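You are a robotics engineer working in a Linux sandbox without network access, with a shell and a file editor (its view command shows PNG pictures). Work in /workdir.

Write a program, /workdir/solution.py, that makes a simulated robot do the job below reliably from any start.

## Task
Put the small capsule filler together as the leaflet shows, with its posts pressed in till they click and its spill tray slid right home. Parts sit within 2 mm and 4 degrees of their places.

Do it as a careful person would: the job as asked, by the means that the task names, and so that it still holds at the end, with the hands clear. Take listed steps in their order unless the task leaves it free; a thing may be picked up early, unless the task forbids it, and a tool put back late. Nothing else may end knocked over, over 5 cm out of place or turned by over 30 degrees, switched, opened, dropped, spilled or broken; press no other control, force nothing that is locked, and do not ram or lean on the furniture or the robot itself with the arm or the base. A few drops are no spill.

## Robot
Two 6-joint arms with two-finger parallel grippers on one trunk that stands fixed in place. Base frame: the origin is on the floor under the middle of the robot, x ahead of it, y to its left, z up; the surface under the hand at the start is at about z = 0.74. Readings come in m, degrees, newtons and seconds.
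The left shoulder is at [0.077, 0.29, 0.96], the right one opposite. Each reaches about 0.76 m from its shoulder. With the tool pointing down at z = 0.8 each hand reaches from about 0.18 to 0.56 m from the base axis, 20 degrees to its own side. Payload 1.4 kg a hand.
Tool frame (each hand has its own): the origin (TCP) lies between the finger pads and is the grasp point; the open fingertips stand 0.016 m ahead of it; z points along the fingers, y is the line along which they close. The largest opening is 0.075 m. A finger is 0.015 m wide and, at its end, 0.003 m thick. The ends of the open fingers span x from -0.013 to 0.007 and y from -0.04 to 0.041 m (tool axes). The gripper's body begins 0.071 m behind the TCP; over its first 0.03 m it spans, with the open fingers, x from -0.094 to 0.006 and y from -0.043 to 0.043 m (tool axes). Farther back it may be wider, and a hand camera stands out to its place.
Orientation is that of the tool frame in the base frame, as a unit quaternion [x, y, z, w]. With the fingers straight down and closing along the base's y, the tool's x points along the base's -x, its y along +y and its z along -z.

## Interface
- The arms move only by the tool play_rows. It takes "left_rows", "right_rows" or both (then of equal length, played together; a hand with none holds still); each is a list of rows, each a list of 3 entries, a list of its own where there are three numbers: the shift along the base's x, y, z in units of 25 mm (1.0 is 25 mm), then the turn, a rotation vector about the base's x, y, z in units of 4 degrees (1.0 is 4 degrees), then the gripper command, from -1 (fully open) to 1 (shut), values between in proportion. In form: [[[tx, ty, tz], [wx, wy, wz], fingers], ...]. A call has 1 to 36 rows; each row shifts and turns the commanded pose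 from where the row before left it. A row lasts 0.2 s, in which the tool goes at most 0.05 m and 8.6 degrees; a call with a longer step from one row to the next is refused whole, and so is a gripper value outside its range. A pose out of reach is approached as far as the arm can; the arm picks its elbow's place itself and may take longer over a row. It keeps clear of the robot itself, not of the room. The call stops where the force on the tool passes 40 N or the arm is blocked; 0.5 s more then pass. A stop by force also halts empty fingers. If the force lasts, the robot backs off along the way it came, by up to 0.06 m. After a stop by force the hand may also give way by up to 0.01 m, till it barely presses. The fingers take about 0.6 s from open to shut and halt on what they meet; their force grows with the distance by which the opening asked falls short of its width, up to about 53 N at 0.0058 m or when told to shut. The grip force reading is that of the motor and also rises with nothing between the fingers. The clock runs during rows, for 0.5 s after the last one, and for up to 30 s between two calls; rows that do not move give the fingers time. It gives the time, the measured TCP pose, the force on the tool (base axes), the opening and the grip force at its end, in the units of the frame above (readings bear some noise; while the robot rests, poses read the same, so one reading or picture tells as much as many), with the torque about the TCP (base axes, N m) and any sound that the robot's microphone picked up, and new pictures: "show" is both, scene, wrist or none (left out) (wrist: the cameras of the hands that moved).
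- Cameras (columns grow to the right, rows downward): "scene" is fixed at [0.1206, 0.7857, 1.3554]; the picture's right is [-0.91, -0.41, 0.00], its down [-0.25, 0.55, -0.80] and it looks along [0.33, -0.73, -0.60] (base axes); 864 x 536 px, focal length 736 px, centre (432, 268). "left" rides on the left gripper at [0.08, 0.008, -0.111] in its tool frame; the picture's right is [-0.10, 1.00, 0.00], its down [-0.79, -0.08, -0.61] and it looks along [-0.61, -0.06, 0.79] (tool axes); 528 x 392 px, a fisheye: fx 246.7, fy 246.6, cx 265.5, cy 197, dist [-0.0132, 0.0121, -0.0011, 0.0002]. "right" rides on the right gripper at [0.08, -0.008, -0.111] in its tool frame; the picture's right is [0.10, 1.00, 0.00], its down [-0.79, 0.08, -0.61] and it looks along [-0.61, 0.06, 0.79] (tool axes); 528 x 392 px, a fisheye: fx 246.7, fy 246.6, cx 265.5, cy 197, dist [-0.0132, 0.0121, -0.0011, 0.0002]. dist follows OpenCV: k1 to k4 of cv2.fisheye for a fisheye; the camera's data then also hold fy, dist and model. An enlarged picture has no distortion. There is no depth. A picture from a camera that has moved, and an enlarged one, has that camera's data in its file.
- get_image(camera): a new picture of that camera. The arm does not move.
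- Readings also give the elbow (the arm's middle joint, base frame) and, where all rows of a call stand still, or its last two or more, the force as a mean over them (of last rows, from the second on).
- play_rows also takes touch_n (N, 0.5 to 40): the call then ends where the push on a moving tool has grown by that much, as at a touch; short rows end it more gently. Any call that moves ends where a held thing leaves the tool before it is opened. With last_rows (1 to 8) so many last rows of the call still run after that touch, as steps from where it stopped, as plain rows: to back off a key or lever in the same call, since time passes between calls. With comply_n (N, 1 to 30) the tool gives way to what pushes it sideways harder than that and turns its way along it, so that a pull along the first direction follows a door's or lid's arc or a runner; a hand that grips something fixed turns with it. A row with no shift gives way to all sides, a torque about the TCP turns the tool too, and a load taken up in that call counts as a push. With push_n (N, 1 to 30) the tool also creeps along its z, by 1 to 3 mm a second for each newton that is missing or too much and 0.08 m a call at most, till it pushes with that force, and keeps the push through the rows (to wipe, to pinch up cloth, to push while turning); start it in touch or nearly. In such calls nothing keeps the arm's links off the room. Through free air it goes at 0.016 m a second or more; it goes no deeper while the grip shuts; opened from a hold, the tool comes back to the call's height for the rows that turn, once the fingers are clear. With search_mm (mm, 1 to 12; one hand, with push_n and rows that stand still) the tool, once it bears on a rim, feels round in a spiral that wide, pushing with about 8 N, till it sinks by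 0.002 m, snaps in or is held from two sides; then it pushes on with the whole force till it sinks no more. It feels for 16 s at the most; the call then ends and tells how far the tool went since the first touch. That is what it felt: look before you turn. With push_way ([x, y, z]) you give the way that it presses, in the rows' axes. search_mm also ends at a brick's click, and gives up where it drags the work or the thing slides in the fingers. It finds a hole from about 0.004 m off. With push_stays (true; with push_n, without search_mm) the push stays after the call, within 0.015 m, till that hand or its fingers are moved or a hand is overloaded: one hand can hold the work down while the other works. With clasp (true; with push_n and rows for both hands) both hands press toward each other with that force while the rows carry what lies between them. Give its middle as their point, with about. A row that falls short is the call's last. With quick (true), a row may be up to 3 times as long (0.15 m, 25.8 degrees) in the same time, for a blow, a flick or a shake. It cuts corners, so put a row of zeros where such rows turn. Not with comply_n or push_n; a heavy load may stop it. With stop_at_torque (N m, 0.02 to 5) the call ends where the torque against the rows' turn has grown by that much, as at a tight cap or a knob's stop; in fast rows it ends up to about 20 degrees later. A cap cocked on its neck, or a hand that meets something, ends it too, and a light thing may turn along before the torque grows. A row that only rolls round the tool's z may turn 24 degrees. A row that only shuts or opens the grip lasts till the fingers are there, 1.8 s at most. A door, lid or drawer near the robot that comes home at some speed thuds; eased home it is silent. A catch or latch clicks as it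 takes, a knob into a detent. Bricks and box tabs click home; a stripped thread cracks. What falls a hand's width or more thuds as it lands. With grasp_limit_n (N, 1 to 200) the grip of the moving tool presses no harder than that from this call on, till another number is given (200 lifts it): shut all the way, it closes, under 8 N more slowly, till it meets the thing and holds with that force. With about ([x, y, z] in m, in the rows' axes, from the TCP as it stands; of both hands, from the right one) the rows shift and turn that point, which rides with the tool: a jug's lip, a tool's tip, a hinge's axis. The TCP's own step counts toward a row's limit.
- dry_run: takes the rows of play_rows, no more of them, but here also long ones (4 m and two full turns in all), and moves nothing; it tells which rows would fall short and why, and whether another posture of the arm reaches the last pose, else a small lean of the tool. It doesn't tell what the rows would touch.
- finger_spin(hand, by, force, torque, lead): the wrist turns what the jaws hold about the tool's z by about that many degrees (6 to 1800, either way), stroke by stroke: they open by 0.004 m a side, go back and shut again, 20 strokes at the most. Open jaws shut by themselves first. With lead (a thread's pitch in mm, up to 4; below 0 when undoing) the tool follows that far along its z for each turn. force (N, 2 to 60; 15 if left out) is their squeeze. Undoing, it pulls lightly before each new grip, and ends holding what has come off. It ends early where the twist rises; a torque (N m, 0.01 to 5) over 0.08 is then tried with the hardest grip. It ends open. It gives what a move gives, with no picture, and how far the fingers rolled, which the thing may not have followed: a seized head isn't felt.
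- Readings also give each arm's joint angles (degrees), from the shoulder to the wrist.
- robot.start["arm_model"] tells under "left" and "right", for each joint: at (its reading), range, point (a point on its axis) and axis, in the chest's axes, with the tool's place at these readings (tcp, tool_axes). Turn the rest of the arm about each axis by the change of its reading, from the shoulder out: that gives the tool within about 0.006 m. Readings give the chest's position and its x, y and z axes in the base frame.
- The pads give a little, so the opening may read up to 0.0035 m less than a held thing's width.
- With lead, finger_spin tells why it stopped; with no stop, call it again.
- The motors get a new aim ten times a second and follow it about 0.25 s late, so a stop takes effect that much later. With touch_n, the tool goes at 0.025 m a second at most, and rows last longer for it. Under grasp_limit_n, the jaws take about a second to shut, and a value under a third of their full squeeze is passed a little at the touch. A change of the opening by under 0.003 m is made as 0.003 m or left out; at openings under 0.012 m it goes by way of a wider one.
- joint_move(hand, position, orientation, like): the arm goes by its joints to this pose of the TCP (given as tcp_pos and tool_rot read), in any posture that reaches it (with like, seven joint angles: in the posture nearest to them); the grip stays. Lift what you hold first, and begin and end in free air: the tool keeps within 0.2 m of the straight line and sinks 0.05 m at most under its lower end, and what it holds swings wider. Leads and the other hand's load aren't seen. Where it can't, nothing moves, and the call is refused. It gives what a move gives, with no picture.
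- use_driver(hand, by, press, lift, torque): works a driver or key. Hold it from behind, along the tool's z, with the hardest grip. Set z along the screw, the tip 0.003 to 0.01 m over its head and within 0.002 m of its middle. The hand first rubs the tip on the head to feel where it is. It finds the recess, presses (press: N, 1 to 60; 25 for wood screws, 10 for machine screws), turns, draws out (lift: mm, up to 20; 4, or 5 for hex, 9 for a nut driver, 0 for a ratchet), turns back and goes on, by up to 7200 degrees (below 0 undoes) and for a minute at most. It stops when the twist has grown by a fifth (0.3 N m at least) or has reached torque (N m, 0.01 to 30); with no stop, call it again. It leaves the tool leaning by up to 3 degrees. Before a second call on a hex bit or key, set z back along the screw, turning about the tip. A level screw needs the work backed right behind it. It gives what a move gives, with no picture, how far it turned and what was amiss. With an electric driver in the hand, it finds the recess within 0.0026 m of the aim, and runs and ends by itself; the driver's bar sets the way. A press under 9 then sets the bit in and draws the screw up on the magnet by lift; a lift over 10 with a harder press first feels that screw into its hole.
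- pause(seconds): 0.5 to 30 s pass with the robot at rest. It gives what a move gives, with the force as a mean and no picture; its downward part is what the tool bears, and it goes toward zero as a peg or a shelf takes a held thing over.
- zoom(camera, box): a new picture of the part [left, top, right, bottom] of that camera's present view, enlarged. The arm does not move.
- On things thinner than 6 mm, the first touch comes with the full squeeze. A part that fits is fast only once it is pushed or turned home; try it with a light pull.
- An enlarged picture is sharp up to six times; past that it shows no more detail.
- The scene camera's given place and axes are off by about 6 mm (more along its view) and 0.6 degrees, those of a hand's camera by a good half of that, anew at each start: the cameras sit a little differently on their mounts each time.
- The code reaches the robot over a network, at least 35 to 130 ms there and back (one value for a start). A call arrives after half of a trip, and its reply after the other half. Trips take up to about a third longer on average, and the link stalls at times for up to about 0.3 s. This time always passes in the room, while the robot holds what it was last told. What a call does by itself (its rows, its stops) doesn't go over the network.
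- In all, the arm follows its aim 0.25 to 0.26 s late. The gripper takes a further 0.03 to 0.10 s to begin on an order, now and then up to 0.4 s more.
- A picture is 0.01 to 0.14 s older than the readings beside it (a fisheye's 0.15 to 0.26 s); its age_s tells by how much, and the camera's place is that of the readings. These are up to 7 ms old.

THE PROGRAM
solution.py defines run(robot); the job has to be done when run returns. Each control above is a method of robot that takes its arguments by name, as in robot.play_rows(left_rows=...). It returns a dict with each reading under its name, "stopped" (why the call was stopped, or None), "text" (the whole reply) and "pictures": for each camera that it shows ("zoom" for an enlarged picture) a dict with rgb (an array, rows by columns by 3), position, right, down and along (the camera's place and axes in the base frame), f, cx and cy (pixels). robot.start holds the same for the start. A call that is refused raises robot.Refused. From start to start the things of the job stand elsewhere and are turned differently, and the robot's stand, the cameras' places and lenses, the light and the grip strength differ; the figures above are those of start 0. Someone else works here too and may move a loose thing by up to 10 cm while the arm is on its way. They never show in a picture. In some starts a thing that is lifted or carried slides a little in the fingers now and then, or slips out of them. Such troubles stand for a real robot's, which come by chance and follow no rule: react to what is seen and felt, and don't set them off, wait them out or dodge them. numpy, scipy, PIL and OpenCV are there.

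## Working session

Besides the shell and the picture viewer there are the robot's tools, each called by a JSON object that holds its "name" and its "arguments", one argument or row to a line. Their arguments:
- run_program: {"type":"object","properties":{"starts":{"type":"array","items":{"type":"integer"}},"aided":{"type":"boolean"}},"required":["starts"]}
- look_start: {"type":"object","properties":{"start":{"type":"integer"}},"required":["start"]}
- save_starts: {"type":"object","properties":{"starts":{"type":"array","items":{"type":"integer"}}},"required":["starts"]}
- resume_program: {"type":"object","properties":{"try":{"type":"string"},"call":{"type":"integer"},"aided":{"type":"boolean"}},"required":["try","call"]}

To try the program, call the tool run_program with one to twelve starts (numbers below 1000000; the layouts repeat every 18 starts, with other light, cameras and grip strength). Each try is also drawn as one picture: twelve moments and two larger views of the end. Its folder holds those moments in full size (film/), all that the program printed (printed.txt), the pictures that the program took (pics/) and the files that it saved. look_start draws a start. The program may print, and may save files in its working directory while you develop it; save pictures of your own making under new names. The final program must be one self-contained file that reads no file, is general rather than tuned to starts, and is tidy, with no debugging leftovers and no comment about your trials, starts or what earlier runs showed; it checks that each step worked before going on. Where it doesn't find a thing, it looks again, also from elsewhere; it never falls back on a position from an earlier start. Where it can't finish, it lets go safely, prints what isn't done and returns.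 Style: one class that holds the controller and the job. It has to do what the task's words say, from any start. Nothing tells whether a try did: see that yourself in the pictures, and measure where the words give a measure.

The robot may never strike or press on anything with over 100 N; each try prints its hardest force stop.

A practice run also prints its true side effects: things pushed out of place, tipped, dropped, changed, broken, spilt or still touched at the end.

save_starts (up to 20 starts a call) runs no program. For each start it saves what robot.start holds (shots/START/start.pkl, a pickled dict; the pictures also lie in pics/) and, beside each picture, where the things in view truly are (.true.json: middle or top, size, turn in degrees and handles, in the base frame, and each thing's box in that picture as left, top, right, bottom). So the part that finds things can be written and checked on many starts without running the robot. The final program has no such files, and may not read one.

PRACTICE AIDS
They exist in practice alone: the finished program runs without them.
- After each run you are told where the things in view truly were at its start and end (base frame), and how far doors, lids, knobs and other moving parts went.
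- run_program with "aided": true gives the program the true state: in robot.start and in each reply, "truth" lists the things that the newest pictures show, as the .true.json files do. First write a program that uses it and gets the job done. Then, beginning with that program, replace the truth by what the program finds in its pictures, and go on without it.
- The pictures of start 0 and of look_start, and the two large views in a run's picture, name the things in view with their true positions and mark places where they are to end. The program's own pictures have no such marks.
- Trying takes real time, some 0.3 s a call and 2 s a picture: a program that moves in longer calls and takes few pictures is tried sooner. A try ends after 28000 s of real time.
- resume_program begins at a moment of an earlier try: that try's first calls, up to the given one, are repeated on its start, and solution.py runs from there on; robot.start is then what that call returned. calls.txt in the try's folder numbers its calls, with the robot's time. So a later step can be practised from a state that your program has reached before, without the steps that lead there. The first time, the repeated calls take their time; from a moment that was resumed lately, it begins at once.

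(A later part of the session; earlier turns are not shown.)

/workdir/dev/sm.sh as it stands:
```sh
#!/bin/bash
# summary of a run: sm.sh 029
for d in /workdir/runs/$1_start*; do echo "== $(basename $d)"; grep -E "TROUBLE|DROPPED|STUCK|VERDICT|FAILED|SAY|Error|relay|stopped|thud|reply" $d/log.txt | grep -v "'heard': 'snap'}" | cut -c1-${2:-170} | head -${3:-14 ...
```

{"name": "run_program", "arguments": {
  "starts": [0,5,6,7,8,14,15,10],
  "aided": true
}}

```text
start 0: the program ran to its end; ended at 861 s after 471 calls; force stops 0; side effects: none; picture: runs/034_start0/film.png
truly, at the start (base frame, m): filler base middle [0.363, 0.0, 0.751], turned 171.0 degrees; spill tray middle [0.31, 0.252, 0.753], turned -77.0 degrees; spacer middle [0.505, 0.239, 0.753], turned -165.0 degrees; spacer middle [0.457, 0.407, 0.753], turned -67.0 degrees; spacer middle [0.362, 0.369, 0.753], turned 67.0 degrees; spacer middle [0.352, 0.151, 0.753], turned -156.0 degrees; narrow body plate middle [0.366, -0.209, 0.748], turned -93.0 degrees; narrow middle plate middle [0.448, -0.214, 0.748], turned -93.0 degrees; narrow capping plate middle [0.285, -0.205, 0.75], turned -93.0 degrees; narrow tamper middle [0.359, -0.333, 0.761], turned -3.0 degrees; guide post middle [0.436, 0.367, 0.777], turned -77.0 degrees; guide post middle [0.448, 0.313, 0.777], turned -77.0 degrees; guide post middle [0.461, 0.258, 0.777], turned -77.0 degrees; guide post middle [0.473, 0.203, 0.777], turned -77.0 degrees; post tray middle [0.372, 0.266, 0.747], turned -77.0 degrees; plate tray middle [0.364, -0.245, 0.744], turned -93.0 degrees
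truly, at the end (base frame, m): filler base middle [0.351, -0.004, 0.751], turned -134.0 degrees; spill tray middle [0.342, 0.005, 0.765], turned -134.0 degrees; spacer middle [0.382, 0.052, 0.768], turned 146.0 degrees; spacer middle [0.32, -0.06, 0.768], turned 11.0 degrees; spacer middle [0.296, -0.037, 0.768], turned -171.0 degrees; narrow body plate middle [0.351, -0.004, 0.782], turned -134.0 degrees; narrow middle plate middle [0.351, -0.004, 0.791], turned -134.0 degrees; narrow capping plate middle [0.351, -0.004, 0.801], turned -134.0 degrees; narrow tamper middle [0.351, -0.004, 0.814], turned 46.0 degrees; guide post middle [0.405, 0.03, 0.78], turned -129.0 degrees; guide post middle [0.32, -0.06, 0.78], turned -123.0 degrees; guide post middle [0.382, 0.052, 0.78], turned -116.0 degrees; guide post middle [0.296, -0.038, 0.78], turned -109.0 degrees; plate tray middle [0.364, -0.245, 0.744], turned -93.0 degrees; post tray middle [0.371, 0.266, 0.747], turned -77.0 degrees

start 5: the program ran to its end; ended at 904 s after 492 calls; force stops 0; side effects: none; picture: runs/034_start5/film.png
truly, at the start (base frame, m): filler base middle [0.443, 0.042, 0.751], turned 63.0 degrees; spill tray middle [0.357, 0.346, 0.753], turned -68.0 degrees; spacer middle [0.46, 0.447, 0.753], turned 84.0 degrees; spacer middle [0.475, 0.402, 0.753], turned 42.0 degrees; spacer middle [0.423, 0.208, 0.753], turned 115.0 degrees; spacer middle [0.39, 0.225, 0.753], turned -74.0 degrees; narrow body plate middle [0.476, -0.217, 0.748], turned -95.0 degrees; narrow middle plate middle [0.558, -0.224, 0.748], turned -95.0 degrees; narrow capping plate middle [0.394, -0.21, 0.75], turned -95.0 degrees; narrow tamper middle [0.465, -0.341, 0.761], turned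 -5.0 degrees; guide post middle [0.532, 0.419, 0.777], turned -88.0 degrees; guide post middle [0.534, 0.363, 0.777], turned -88.0 degrees; guide post middle [0.536, 0.307, 0.777], turned -88.0 degrees; guide post middle [0.538, 0.251, 0.777], turned -88.0 degrees; post tray middle [0.45, 0.332, 0.747], turned -88.0 degrees; plate tray middle [0.473, -0.253, 0.744], turned -95.0 degrees
truly, at the end (base frame, m): filler base middle [0.404, 0.033, 0.751], turned -135.0 degrees; spill tray middle [0.396, 0.042, 0.765], turned -135.0 degrees; spacer middle [0.372, -0.023, 0.768], turned -19.0 degrees; spacer middle [0.349, 0.0, 0.768], turned 74.0 degrees; spacer middle [0.437, 0.087, 0.768], turned -109.0 degrees; narrow body plate middle [0.404, 0.032, 0.782], turned -135.0 degrees; narrow middle plate middle [0.404, 0.032, 0.791], turned -135.0 degrees; narrow capping plate middle [0.404, 0.032, 0.801], turned -135.0 degrees; narrow tamper middle [0.403, 0.033, 0.814], turned 45.0 degrees; guide post middle [0.459, 0.065, 0.78], turned -149.0 degrees; guide post middle [0.372, -0.023, 0.78], turned -144.0 degrees; guide post middle [0.437, 0.088, 0.78], turned -135.0 degrees; guide post middle [0.349, 0.0, 0.78], turned -126.0 degrees; post tray middle [0.45, 0.332, 0.747], turned -88.0 degrees; plate tray middle [0.473, -0.253, 0.744], turned -95.0 degrees

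start 6: the program ran to its end; ended at 937 s after 495 calls; force stops 0; side effects: none; picture: runs/034_start6/film.png
truly, at the start (base frame, m): filler base middle [0.439, -0.152, 0.751], turned -65.0 degrees; spill tray middle [0.275, 0.143, 0.753], turned -128.0 degrees; spacer middle [0.479, 0.27, 0.753], turned 177.0 degrees; spacer middle [0.36, 0.187, 0.753], turned 163.0 degrees; spacer middle [0.446, 0.03, 0.749], turned 179.0 degrees; spacer middle [0.51, 0.27, 0.749], turned 144.0 degrees; narrow body plate middle [0.375, -0.378, 0.748], turned -94.0 degrees; narrow middle plate middle [0.457, -0.384, 0.748], turned -94.0 degrees; narrow capping plate middle [0.293, -0.373, 0.75], turned -94.0 degrees; narrow tamper middle [0.33, -0.503, 0.761], turned -27.0 degrees; guide post middle [0.445, 0.259, 0.777], turned -90.0 degrees; guide post middle [0.445, 0.203, 0.777], turned -90.0 degrees; guide post middle [0.445, 0.147, 0.777], turned -90.0 degrees; guide post middle [0.445, 0.091, 0.777], turned -90.0 degrees; plate tray middle [0.373, -0.414, 0.744], turned -94.0 degrees; post tray middle [0.36, 0.175, 0.747], turned -90.0 degrees
truly, at the end (base frame, m): filler base middle [0.354, -0.077, 0.751], turned -143.0 degrees; spill tray middle [0.346, -0.068, 0.765], turned -143.0 degrees; spacer middle [0.315, -0.128, 0.768], turned 159.0 degrees; spacer middle [0.395, -0.028, 0.768], turned 132.0 degrees; spacer middle [0.295, -0.102, 0.768], turned 132.0 degrees; narrow body plate middle [0.354, -0.077, 0.782], turned -143.0 degrees; narrow middle plate middle [0.354, -0.077, 0.791], turned 36.0 degrees; narrow capping plate middle [0.354, -0.078, 0.801], turned -143.0 degrees; narrow tamper middle [0.355, -0.078, 0.814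], turned 37.0 degrees; guide post middle [0.413, -0.053, 0.78], turned -134.0 degrees; guide post middle [0.314, -0.127, 0.78], turned -129.0 degrees; guide post middle [0.394, -0.027, 0.78], turned -124.0 degrees; guide post middle [0.295, -0.102, 0.78], turned -114.0 degrees; plate tray middle [0.373, -0.414, 0.744], turned -94.0 degrees; post tray middle [0.36, 0.175, 0.747], turned -90.0 degrees; green t-shirt middle [0.454, 0.701, 0.781], its own corners (two of the hem, then the upper outer ends) [[0.318, 0.745, 0.742], [0.455, 0.72, 0.741], [0.369, 0.624, 0.743], [0.385, 0.78, 0.741]], the middle of its top edge [0.594, 0.692, 0.749], 13% lying open

start 7: the program ran to its end; ended at 1723 s after 814 calls; force stops 0; side effects: none; picture: runs/034_start7/film.png
truly, at the start (base frame, m): filler base middle [0.42, -0.105, 0.751], turned -111.0 degrees; spill tray middle [0.355, 0.148, 0.753], turned -83.0 degrees; spacer middle [0.371, 0.237, 0.753], turned 96.0 degrees; spacer middle [0.309, 0.068, 0.753], turned 104.0 degrees; spacer middle [0.298, 0.106, 0.753], turned -81.0 degrees; spacer middle [0.521, 0.317, 0.749], turned -18.0 degrees; narrow body plate middle [0.393, -0.316, 0.748], turned -94.0 degrees; narrow middle plate middle [0.475, -0.321, 0.748], turned -94.0 degrees; narrow capping plate middle [0.311, -0.311, 0.75], turned -94.0 degrees; narrow tamper middle [0.439, -0.443, 0.761], turned 18.0 degrees; guide post middle [0.491, 0.25, 0.777], turned -83.0 degrees; guide post middle [0.498, 0.194, 0.777], turned -83.0 degrees; guide post middle [0.505, 0.139, 0.777], turned -83.0 degrees; guide post middle [0.512, 0.083, 0.777], turned -83.0 degrees; plate tray middle [0.391, -0.352, 0.744], turned -94.0 degrees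; post tray middle [0.417, 0.156, 0.747], turned -83.0 degrees
truly, at the end (base frame, m): filler base middle [0.339, -0.115, 0.751], turned -146.0 degrees; spill tray middle [0.332, -0.104, 0.765], turned -146.0 degrees; spacer middle [0.382, -0.068, 0.768], turned 55.0 degrees; spacer middle [0.279, -0.137, 0.768], turned 95.0 degrees; spacer middle [0.296, -0.163, 0.768], turned -28.0 degrees; narrow body plate middle [0.339, -0.115, 0.782], turned -146.0 degrees; narrow middle plate middle [0.339, -0.116, 0.791], turned -146.0 degrees; narrow capping plate middle [0.339, -0.116, 0.801], turned 33.0 degrees; narrow tamper middle [0.338, -0.116, 0.814], turned 33.0 degrees; guide post middle [0.4, -0.094, 0.78], turned -132.0 degrees; guide post middle [0.296, -0.163, 0.78], turned -127.0 degrees; guide post middle [0.382, -0.068, 0.78], turned -120.0 degrees; guide post middle [0.279, -0.136, 0.78], turned -111.0 degrees; plate tray middle [0.391, -0.352, 0.744], turned -94.0 degrees; post tray middle [0.417, 0.156, 0.747], turned -83.0 degrees; green t-shirt middle [0.505, 0.701, 0.781], its own corners (two of the hem, then the upper outer ends) [[0.369, 0.745, 0.742], [0.505, 0.72, 0.741], [0.419, 0.624, 0.743], [0.435, 0.78, 0.741]], the middle of its top edge [0.644, 0.692, 0.749], 13% lying open

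start 8: the program ran to its end; ended at 886 s after 473 calls; force stops 0; side effects: none; picture: runs/034_start8/film.png
truly, at the start (base frame, m): filler base middle [0.439, 0.015, 0.751], turned -121.0 degrees; spill tray middle [0.346, 0.325, 0.753], turned -89.0 degrees; spacer middle [0.458, 0.438, 0.753], turned -98.0 degrees; spacer middle [0.438, 0.242, 0.753], turned 14.0 degrees; spacer middle [0.338, 0.446, 0.753], turned 119.0 degrees; spacer middle [0.522, 0.338, 0.753], turned -90.0 degrees; narrow body plate middle [0.402, -0.238, 0.748], turned -80.0 degrees; narrow middle plate middle [0.483, -0.224, 0.748], turned -80.0 degrees; narrow capping plate middle [0.321, -0.252, 0.75], turned -80.0 degrees; narrow tamper middle [0.423, -0.36, 0.761], turned 10.0 degrees; guide post middle [0.493, 0.411, 0.777], turned -89.0 degrees; guide post middle [0.494, 0.355, 0.777], turned -89.0 degrees; guide post middle [0.495, 0.299, 0.777], turned -89.0 degrees; guide post middle [0.496, 0.243, 0.777], turned -89.0 degrees; post tray middle [0.409, 0.326, 0.747], turned -89.0 degrees; plate tray middle [0.408, -0.273, 0.744], turned -80.0 degrees
truly, at the end (base frame, m): filler base middle [0.357, 0.026, 0.751], turned -132.0 degrees; spill tray middle [0.347, 0.034, 0.765], turned -132.0 degrees; spacer middle [0.41, 0.06, 0.768], turned -134.0 degrees; spacer middle [0.303, -0.01, 0.768], turned -19.0 degrees; spacer middle [0.327, -0.031, 0.768], turned 14.0 degrees; spacer middle [0.387, 0.082, 0.768], turned -140.0 degrees; narrow body plate middle [0.357, 0.025, 0.782], turned -132.0 degrees; narrow middle plate middle [0.357, 0.026, 0.791], turned -132.0 degrees; narrow capping plate middle [0.357, 0.026, 0.801], turned -132.0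 degrees; narrow tamper middle [0.357, 0.025, 0.814], turned 48.0 degrees; guide post middle [0.411, 0.061, 0.78], turned -146.0 degrees; guide post middle [0.327, -0.031, 0.78], turned -141.0 degrees; guide post middle [0.387, 0.082, 0.78], turned -131.0 degrees; guide post middle [0.304, -0.01, 0.78], turned -122.0 degrees; plate tray middle [0.408, -0.273, 0.744], turned -80.0 degrees; post tray middle [0.409, 0.326, 0.747], turned -89.0 degrees

start 14: the program ran to its end; ended at 926 s after 506 calls; force stops 0; side effects: none; picture: runs/034_start14/film.png
truly, at the start (base frame, m): filler base middle [0.489, -0.035, 0.751], turned -46.0 degrees; spill tray middle [0.399, 0.225, 0.753], turned -88.0 degrees; spacer middle [0.517, 0.259, 0.753], turned -58.0 degrees; spacer middle [0.451, 0.103, 0.753], turned 14.0 degrees; spacer middle [0.379, 0.344, 0.753], turned 132.0 degrees; spacer middle [0.515, 0.223, 0.753], turned -172.0 degrees; narrow body plate middle [0.458, -0.297, 0.748], turned -69.0 degrees; narrow middle plate middle [0.534, -0.268, 0.748], turned -69.0 degrees; narrow capping plate middle [0.381, -0.326, 0.75], turned -69.0 degrees; narrow tamper middle [0.554, -0.392, 0.761], turned 7.0 degrees; guide post middle [0.544, 0.314, 0.777], turned -88.0 degrees; guide post middle [0.546, 0.258, 0.777], turned -88.0 degrees; guide post middle [0.547, 0.202, 0.777], turned -88.0 degrees; guide post middle [0.549, 0.146, 0.777], turned -88.0 degrees; plate tray middle [0.47, -0.331, 0.744], turned -69.0 degrees; post tray middle [0.462, 0.227, 0.747], turned -88.0 degrees
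truly, at the end (base frame, m): filler base middle [0.417, -0.035, 0.751], turned -144.0 degrees; spill tray middle [0.411, -0.024, 0.765], turned -144.0 degrees; spacer middle [0.376, -0.085, 0.768], turned -112.0 degrees; spacer middle [0.358, -0.058, 0.768], turned -40.0 degrees; spacer middle [0.458, 0.014, 0.768], turned 145.0 degrees; narrow body plate middle [0.418, -0.035, 0.782], turned 36.0 degrees; narrow middle plate middle [0.418, -0.035, 0.791], turned 36.0 degrees; narrow capping plate middle [0.418, -0.035, 0.801], turned 36.0 degrees; narrow tamper middle [0.417, -0.034, 0.814], turned 37.0 degrees; guide post middle [0.477, -0.011, 0.78], turned -144.0 degrees; guide post middle [0.377, -0.084, 0.78], turned -136.0 degrees; guide post middle [0.458, 0.015, 0.78], turned -131.0 degrees; guide post middle [0.358, -0.058, 0.78], turned -124.0 degrees; plate tray middle [0.47, -0.331, 0.744], turned -69.0 degrees; post tray middle [0.462, 0.227, 0.747], turned -88.0 degrees

start 15: the program ran to its end; ended at 876 s after 471 calls; force stops 0; side effects: none; picture: runs/034_start15/film.png
truly, at the start (base frame, m): filler base middle [0.438, -0.076, 0.751], turned 95.0 degrees; spill tray middle [0.4, 0.21, 0.753], turned -102.0 degrees; spacer middle [0.532, 0.345, 0.753], turned 57.0 degrees; spacer middle [0.403, 0.336, 0.753], turned 60.0 degrees; spacer middle [0.585, 0.082, 0.749], turned -47.0 degrees; spacer middle [0.514, 0.179, 0.753], turned -139.0 degrees; narrow body plate middle [0.476, -0.316, 0.748], turned -105.0 degrees; narrow middle plate middle [0.555, -0.338, 0.748], turned -105.0 degrees; narrow capping plate middle [0.397, -0.295, 0.75], turned -105.0 degrees; narrow tamper middle [0.443, -0.436,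 0.761], turned -15.0 degrees; guide post middle [0.545, 0.309, 0.777], turned -90.0 degrees; guide post middle [0.545, 0.253, 0.777], turned -90.0 degrees; guide post middle [0.545, 0.197, 0.777], turned -90.0 degrees; guide post middle [0.545, 0.141, 0.777], turned -90.0 degrees; plate tray middle [0.467, -0.351, 0.744], turned -105.0 degrees; post tray middle [0.46, 0.225, 0.747], turned -90.0 degrees
truly, at the end (base frame, m): filler base middle [0.413, -0.035, 0.751], turned -145.0 degrees; spill tray middle [0.406, -0.024, 0.765], turned -145.0 degrees; spacer middle [0.372, -0.083, 0.768], turned -33.0 degrees; spacer middle [0.354, -0.058, 0.768], turned -44.0 degrees; spacer middle [0.454, 0.014, 0.768], turned -173.0 degrees; narrow body plate middle [0.413, -0.035, 0.782], turned -145.0 degrees; narrow middle plate middle [0.413, -0.034, 0.791], turned -145.0 degrees; narrow capping plate middle [0.413, -0.034, 0.801], turned -145.0 degrees; narrow tamper middle [0.412, -0.034, 0.814], turned 35.0 degrees; guide post middle [0.473, -0.012, 0.78], turned -146.0 degrees; guide post middle [0.372, -0.084, 0.78], turned -137.0 degrees; guide post middle [0.454, 0.014, 0.78], turned -133.0 degrees; guide post middle [0.353, -0.058, 0.78], turned -126.0 degrees; plate tray middle [0.467, -0.351, 0.744], turned -105.0 degrees; post tray middle [0.46, 0.226, 0.747], turned -90.0 degrees

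start 10: the program ran to its end; ended at 1423 s after 655 calls; force stops 0; side effects: none; picture: runs/034_start10/film.png
truly, at the start (base frame, m): filler base middle [0.42, 0.036, 0.751], turned -38.0 degrees; spill tray middle [0.358, 0.338, 0.753], turned 13.0 degrees; spacer middle [0.341, 0.254, 0.753], turned 42.0 degrees; spacer middle [0.329, 0.173, 0.749], turned -118.0 degrees; spacer middle [0.296, 0.462, 0.753], turned 25.0 degrees; spacer middle [0.335, 0.456, 0.753], turned 34.0 degrees; narrow body plate middle [0.342, -0.201, 0.748], turned -70.0 degrees; narrow middle plate middle [0.419, -0.173, 0.748], turned -70.0 degrees; narrow capping plate middle [0.265, -0.229, 0.75], turned -70.0 degrees; narrow tamper middle [0.377, -0.341, 0.761], turned 65.0 degrees; guide post middle [0.456, 0.432, 0.777], turned -86.0 degrees; guide post middle [0.46, 0.376, 0.777], turned -86.0 degrees; guide post middle [0.463, 0.321, 0.777], turned -86.0 degrees; guide post middle [0.467, 0.265, 0.777], turned -86.0 degrees; plate tray middle [0.355, -0.235, 0.744], turned -70.0 degrees; post tray middle [0.377, 0.343, 0.747], turned -86.0 degrees
truly, at the end (base frame, m): filler base middle [0.317, 0.084, 0.751], turned -176.0 degrees; spill tray middle [0.317, 0.097, 0.765], turned -176.0 degrees; spacer middle [0.378, 0.104, 0.768], turned -20.0 degrees; spacer middle [0.255, 0.095, 0.768], turned -176.0 degrees; spacer middle [0.38, 0.073, 0.768], turned 176.0 degrees; spacer middle [0.257, 0.064, 0.768], turned -146.0 degrees; narrow body plate middle [0.318, 0.084, 0.782], turned -176.0 degrees; narrow middle plate middle [0.318, 0.084, 0.791], turned -176.0 degrees; narrow capping plate middle [0.318, 0.084, 0.801], turned -176.0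 degrees; narrow tamper middle [0.396, -0.283, 0.757], turned 120.0 degrees; guide post middle [0.38, 0.072, 0.78], turned 168.0 degrees; guide post middle [0.257, 0.064, 0.78], turned 174.0 degrees; guide post middle [0.378, 0.104, 0.78], turned -176.0 degrees; guide post middle [0.255, 0.096, 0.78], turned -167.0 degrees; post tray middle [0.377, 0.343, 0.747], turned -86.0 degrees; plate tray middle [0.305, -0.083, 0.756], turned 97.0 degrees
FAILED the tamper could not be fitted
```

```bash
cd /workdir; dev/sm.sh 034 200 14
```

```text
== 034_start0
[471] VERDICT GOOD n=13 worst=0.9 [] cpu 134 real 804 sim 861
== 034_start10
[456] TROUBLE the base is not where it stood
[463] TROUBLE the base is not where it stood
[492] TROUBLE the base is not where it stood
[499] TROUBLE the base is not where it stood
[527] TROUBLE the base is not where it stood
[534] TROUBLE the base is not where it stood
[564] TROUBLE the base is not where it stood
[571] TROUBLE the base is not where it stood
[603] TROUBLE the base is not where it stood
[610] TROUBLE the base is not where it stood
[639] TROUBLE the base is not where it stood
[646] TROUBLE the base is not where it stood
[651] FAILED the tamper could not be fitted
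[655] VERDICT BAD n=13 worst=379.7 [('narrow tamper', [-53.2, 371.6, -57.0], 0)] cpu 408 real 1570 sim 1422
== 034_start14
[246] STUCK [-0.77  2.88 10.02  0.38  0.36 -0.13]
[506] VERDICT GOOD n=13 worst=1.7 [] cpu 148 real 856 sim 926
== 034_start15
[245] TROUBLE the spacer can't be made out in the fingers
[471] VERDICT GOOD n=13 worst=1.4 [] cpu 147 real 850 sim 875
== 034_start5
[233] STUCK [-1.2   2.72 10.11  0.53  0.2  -0.35]
[492] VERDICT GOOD n=13 worst=1.2 [] cpu 153 real 873 sim 904
== 034_start6
[97] reply {'left hand out of reach, approached as far as the arm can': "row 22 (row 22: the arm would meet the robot's body; short by 0.005 m and 3.0 degrees)"}
[97] TROUBLE the left arm stopped: row 22 (row 22: the arm would meet the robot's body; short by 0.005 m and 3.0 degrees)
[495] VERDICT GOOD n=13 worst=1.6 [] cpu 140 real 866 sim 936
== 034_start7
[392] relay inf [inf, np.float64(10.265017343402493)]
[412] relay inf [inf, np.float64(10.61347989309869)]
[416] relay inf [inf, np.float64(9.980393247015453)]
[430] relay inf [inf, np.float64(10.187624941541905)]
[440] relay inf [inf, np.float64(9.882775372841184)]
[444] relay inf [inf, np.float64(9.840053615828841)]
[493] TROUBLE the spacer was not found
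[518] relay 10.39 [np.float64(12.557416019121131), np.float64(9.939845179223228)]
[595] TROUBLE the spacer was not found
[673] STUCK [ 0.96  9.48 53.06  1.03 -0.01 -0.23]
[675] reply {'left hand out of reach, approached as far as the arm can': "row 1 (row 1: the arm can't take that pose from this posture; short by 0.01 m and 1.0 degrees)"}
[675] TROUBLE the left arm stopped: row 1 (row 1: the arm can't take that pose from this posture; short by 0.01 m and 1.0 degrees)
[814] VERDICT GOOD n=13 worst=1.4 [] cpu 392 real 1470 sim 1723
== 034_start8
[473] VERDICT GOOD n=13 worst=1.4 [] cpu 136 real 811 sim 885
```

```bash
cd /workdir; awk -F'[][]' '$2>=432 && $2<=470' runs/034_start10/log.txt | grep -v trim | cut -c1-150
```

```text
[432] lowered 1 [ 0.14  0.21  2.93  0.09 -0.02 -0.02]
[435] #185 assembly 0.60 (348.3 25.6 740.2 yaw -131.2 tilt 0.9) 215 f447 x87..439 y3..530
[436] #186 set red plate 0.71 (348.1 25.2 795.3 yaw -131.3 tilt 0.3) 368 f539 x97..431 y4..529
[436] lies [ 1.39 -0.05  0.1  -0.12  0.91 -0.12]
[436] saved step12
[436] cpu 132 real 956 sim 812
[436] grip tamper 0.27 0 8
[438] #187 tamper 0.24 0.22 0.19 (363.0 -352.7 739.5 yaw 65.3 tilt 7.8) 180 f702 x82..444 y3..528
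[440] #188 tamper 0.71 0.71 0.71 0.71 0.48 (331.3 -364.6 742.4 yaw 65.2 tilt 2.8) 217 f475 x1..528 y-51..527
[440] grip tamper 0.25 180 8
[442] #189 tamper 0.79 0.79 0.79 (331.3 -363.7 741.0 yaw 65.2 tilt 1.2) 174 f690 x85..444 y2..529
[444] #190 tamper 0.81 0.81 0.81 (331.3 -363.1 741.1 yaw 65.4 tilt 0.9) 151 f765 x95..432 y3..527
[447] at grip [-2.05  0.77 -0.94  0.15  0.37  0.23]
[448] gap 12.3 13
[450] #191 held tamper 0.82 (323.9 -371.6 760.9 yaw 66.1 tilt 1.5) 112 f649 x74..454 y2..529
[450] in hand [-2.83  0.09  0.36 -0.29  0.2  -0.45] 12.3
[450] bring 0.25
[453] slid? 0.57 0.75 [-1.35  0.12  0.74 -0.29 -8.6   0.24]
[453] #192 held tamper 0.75 (348.8 28.5 823.3 yaw -132.4 tilt 6.8) 117 f667 x73..455 y2..529
[453] in hand [-1.35  0.12  0.74 -0.29 -8.6   0.24] 12.3
[454] #193 assembly 0.03 (366.3 17.7 741.0 yaw -128.4 tilt 0.2) 635 f433 x81..444 y6..529
[455] #194 assembly 0.07 (331.9 67.4 741.7 yaw -131.2 tilt 0.6) 974 f414 x39..490 y-56..531
[456] #195 assembly 0.23 (318.9 97.1 741.0 yaw -175.9 tilt 1.3) 1191 f153 x-42..477 y-369..378
[456] TROUBLE the base is not where it stood
[458] #196 held tamper 0.69 (349.9 31.4 838.5 yaw -131.5 tilt 6.9) 117 f666 x86..443 y3..528
[458] in hand [ 0.24 -0.09 -0.36  0.06  0.24  0.  ] 12.3
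[458] bring 0.55
[460] #197 held tamper 0.74 (350.3 26.2 829.6 yaw -130.3 tilt 1.2) 111 f654 x87..440 y3..528
[460] in hand [-0.    0.03  0.18  0.03  0.54 -0.07] 12.3
[461] #198 assembly 0.05 (337.4 26.5 738.8 yaw -134.8 tilt 0.4) 625 f453 x93..432 y4..529
[462] #199 assembly 0.10 (360.3 64.1 741.1 yaw -135.7 tilt 1.0) 538 f403 x70..456 y-22..531
[463] #200 assembly 0.17 (303.9 98.9 739.3 yaw -172.9 tilt 1.9) 1373 f261 x-68..601 y-413..494
[463] TROUBLE the base is not where it stood
[470] #201 assembly 0.04 (359.3 14.6 740.4 yaw -129.0 tilt 0.5) 490 f535 x75..456 y-116..527
```

View /workdir/runs/034_start10/film.png

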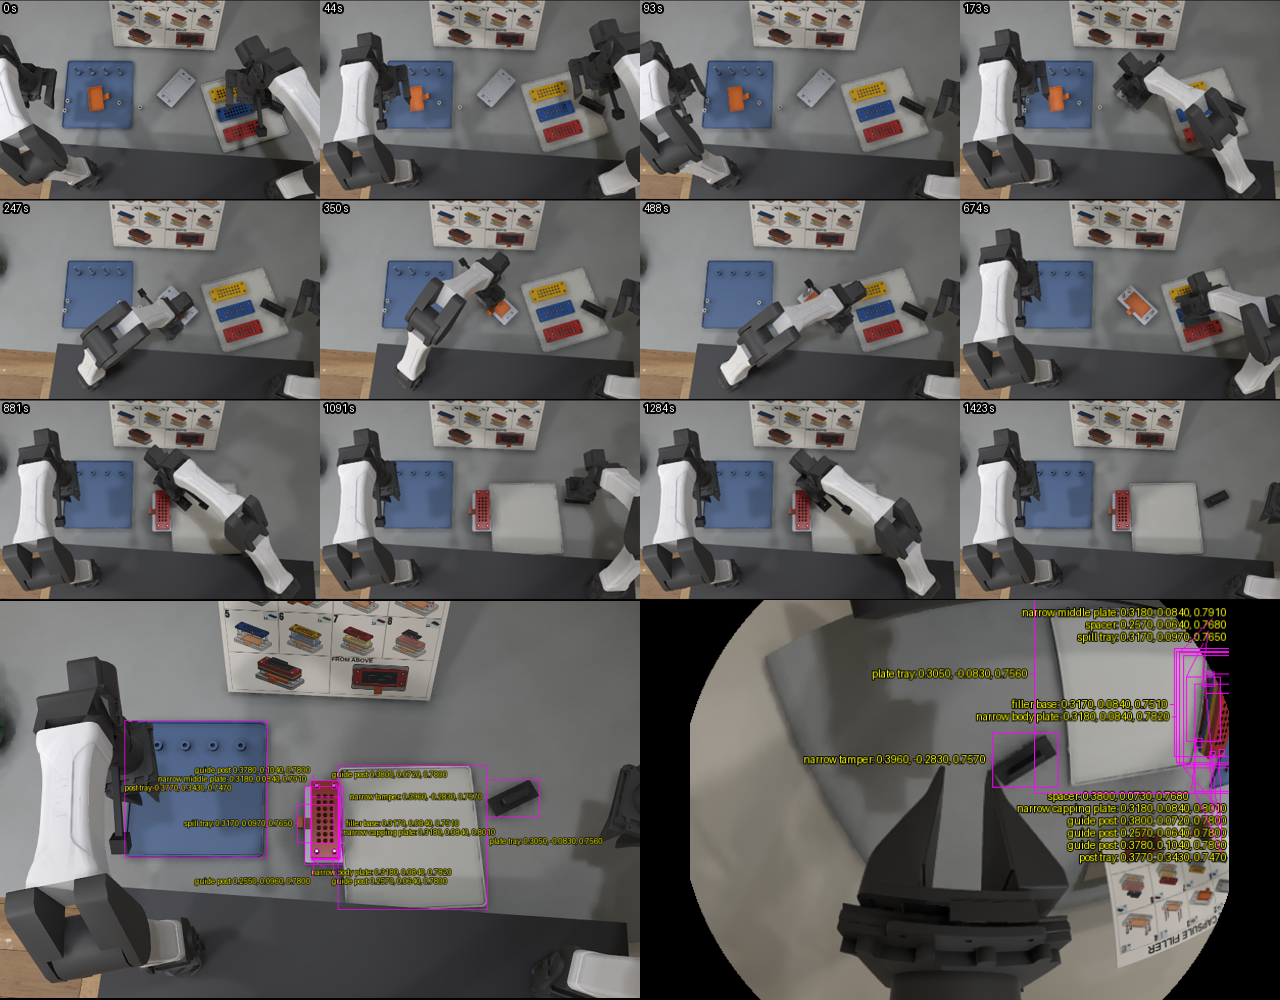

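```bash
cd /workdir; ls; ls dev; wc -l dev/*.py; cat solution.py
```

```text
a.txt
b.txt
dev
dev_old1
dev_old2
pics
runs
shots
solution.py
start0
truth.py
__pycache__
arms.py
build.py
cal0.pkl
cal0.py
cal1.py
collect.py
debug.py
dlib.py
drops.py
ed.py
fit0.py
geo1.py
geo2.py
geo3.py
head.txt
job.py
kin.py
models.py
mont.py
off.py
old
pf.py
rect.py
shapes.py
sm.sh
t1.py
t10.py
t11.py
t12.py
t13.py
t14.py
t15.py
t16.py
t17.py
t18.py
t19.py
t2.py
t3.py
t4.py
t5.py
t6.py
t7.py
t8.py
t9.py
v.py
vis.py
vis_old.py
whole.py
   149 dev/arms.py
     9 dev/build.py
    32 dev/cal0.py
    32 dev/cal1.py
    38 dev/collect.py
   108 dev/debug.py
    61 dev/dlib.py
     6 dev/drops.py
     5 dev/ed.py
    68 dev/fit0.py
    14 dev/geo1.py
    48 dev/geo2.py
    49 dev/geo3.py
  1009 dev/job.py
    30 dev/kin.py
    40 dev/models.py
    16 dev/mont.py
    11 dev/off.py
    26 dev/pf.py
    14 dev/rect.py
   158 dev/shapes.py
    16 dev/t1.py
    17 dev/t10.py
    11 dev/t11.py
    16 dev/t12.py
     7 dev/t13.py
    43 dev/t14.py
    22 dev/t15.py
    13 dev/t16.py
     9 dev/t17.py
    15 dev/t18.py
    11 dev/t19.py
    29 dev/t2.py
    21 dev/t3.py
    18 dev/t4.py
    13 dev/t5.py
    27 dev/t6.py
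    16 dev/t7.py
    12 dev/t8.py
    13 dev/t9.py
    11 dev/v.py
   454 dev/vis.py
   300 dev/vis_old.py
     6 dev/whole.py
  3023 total
import sys; sys.path.insert(0,'/workdir/dev')
from debug import *
@guard
def run(robot):
    s=Debug(robot); s.keep=1
    whole(s,s.assemble)
```

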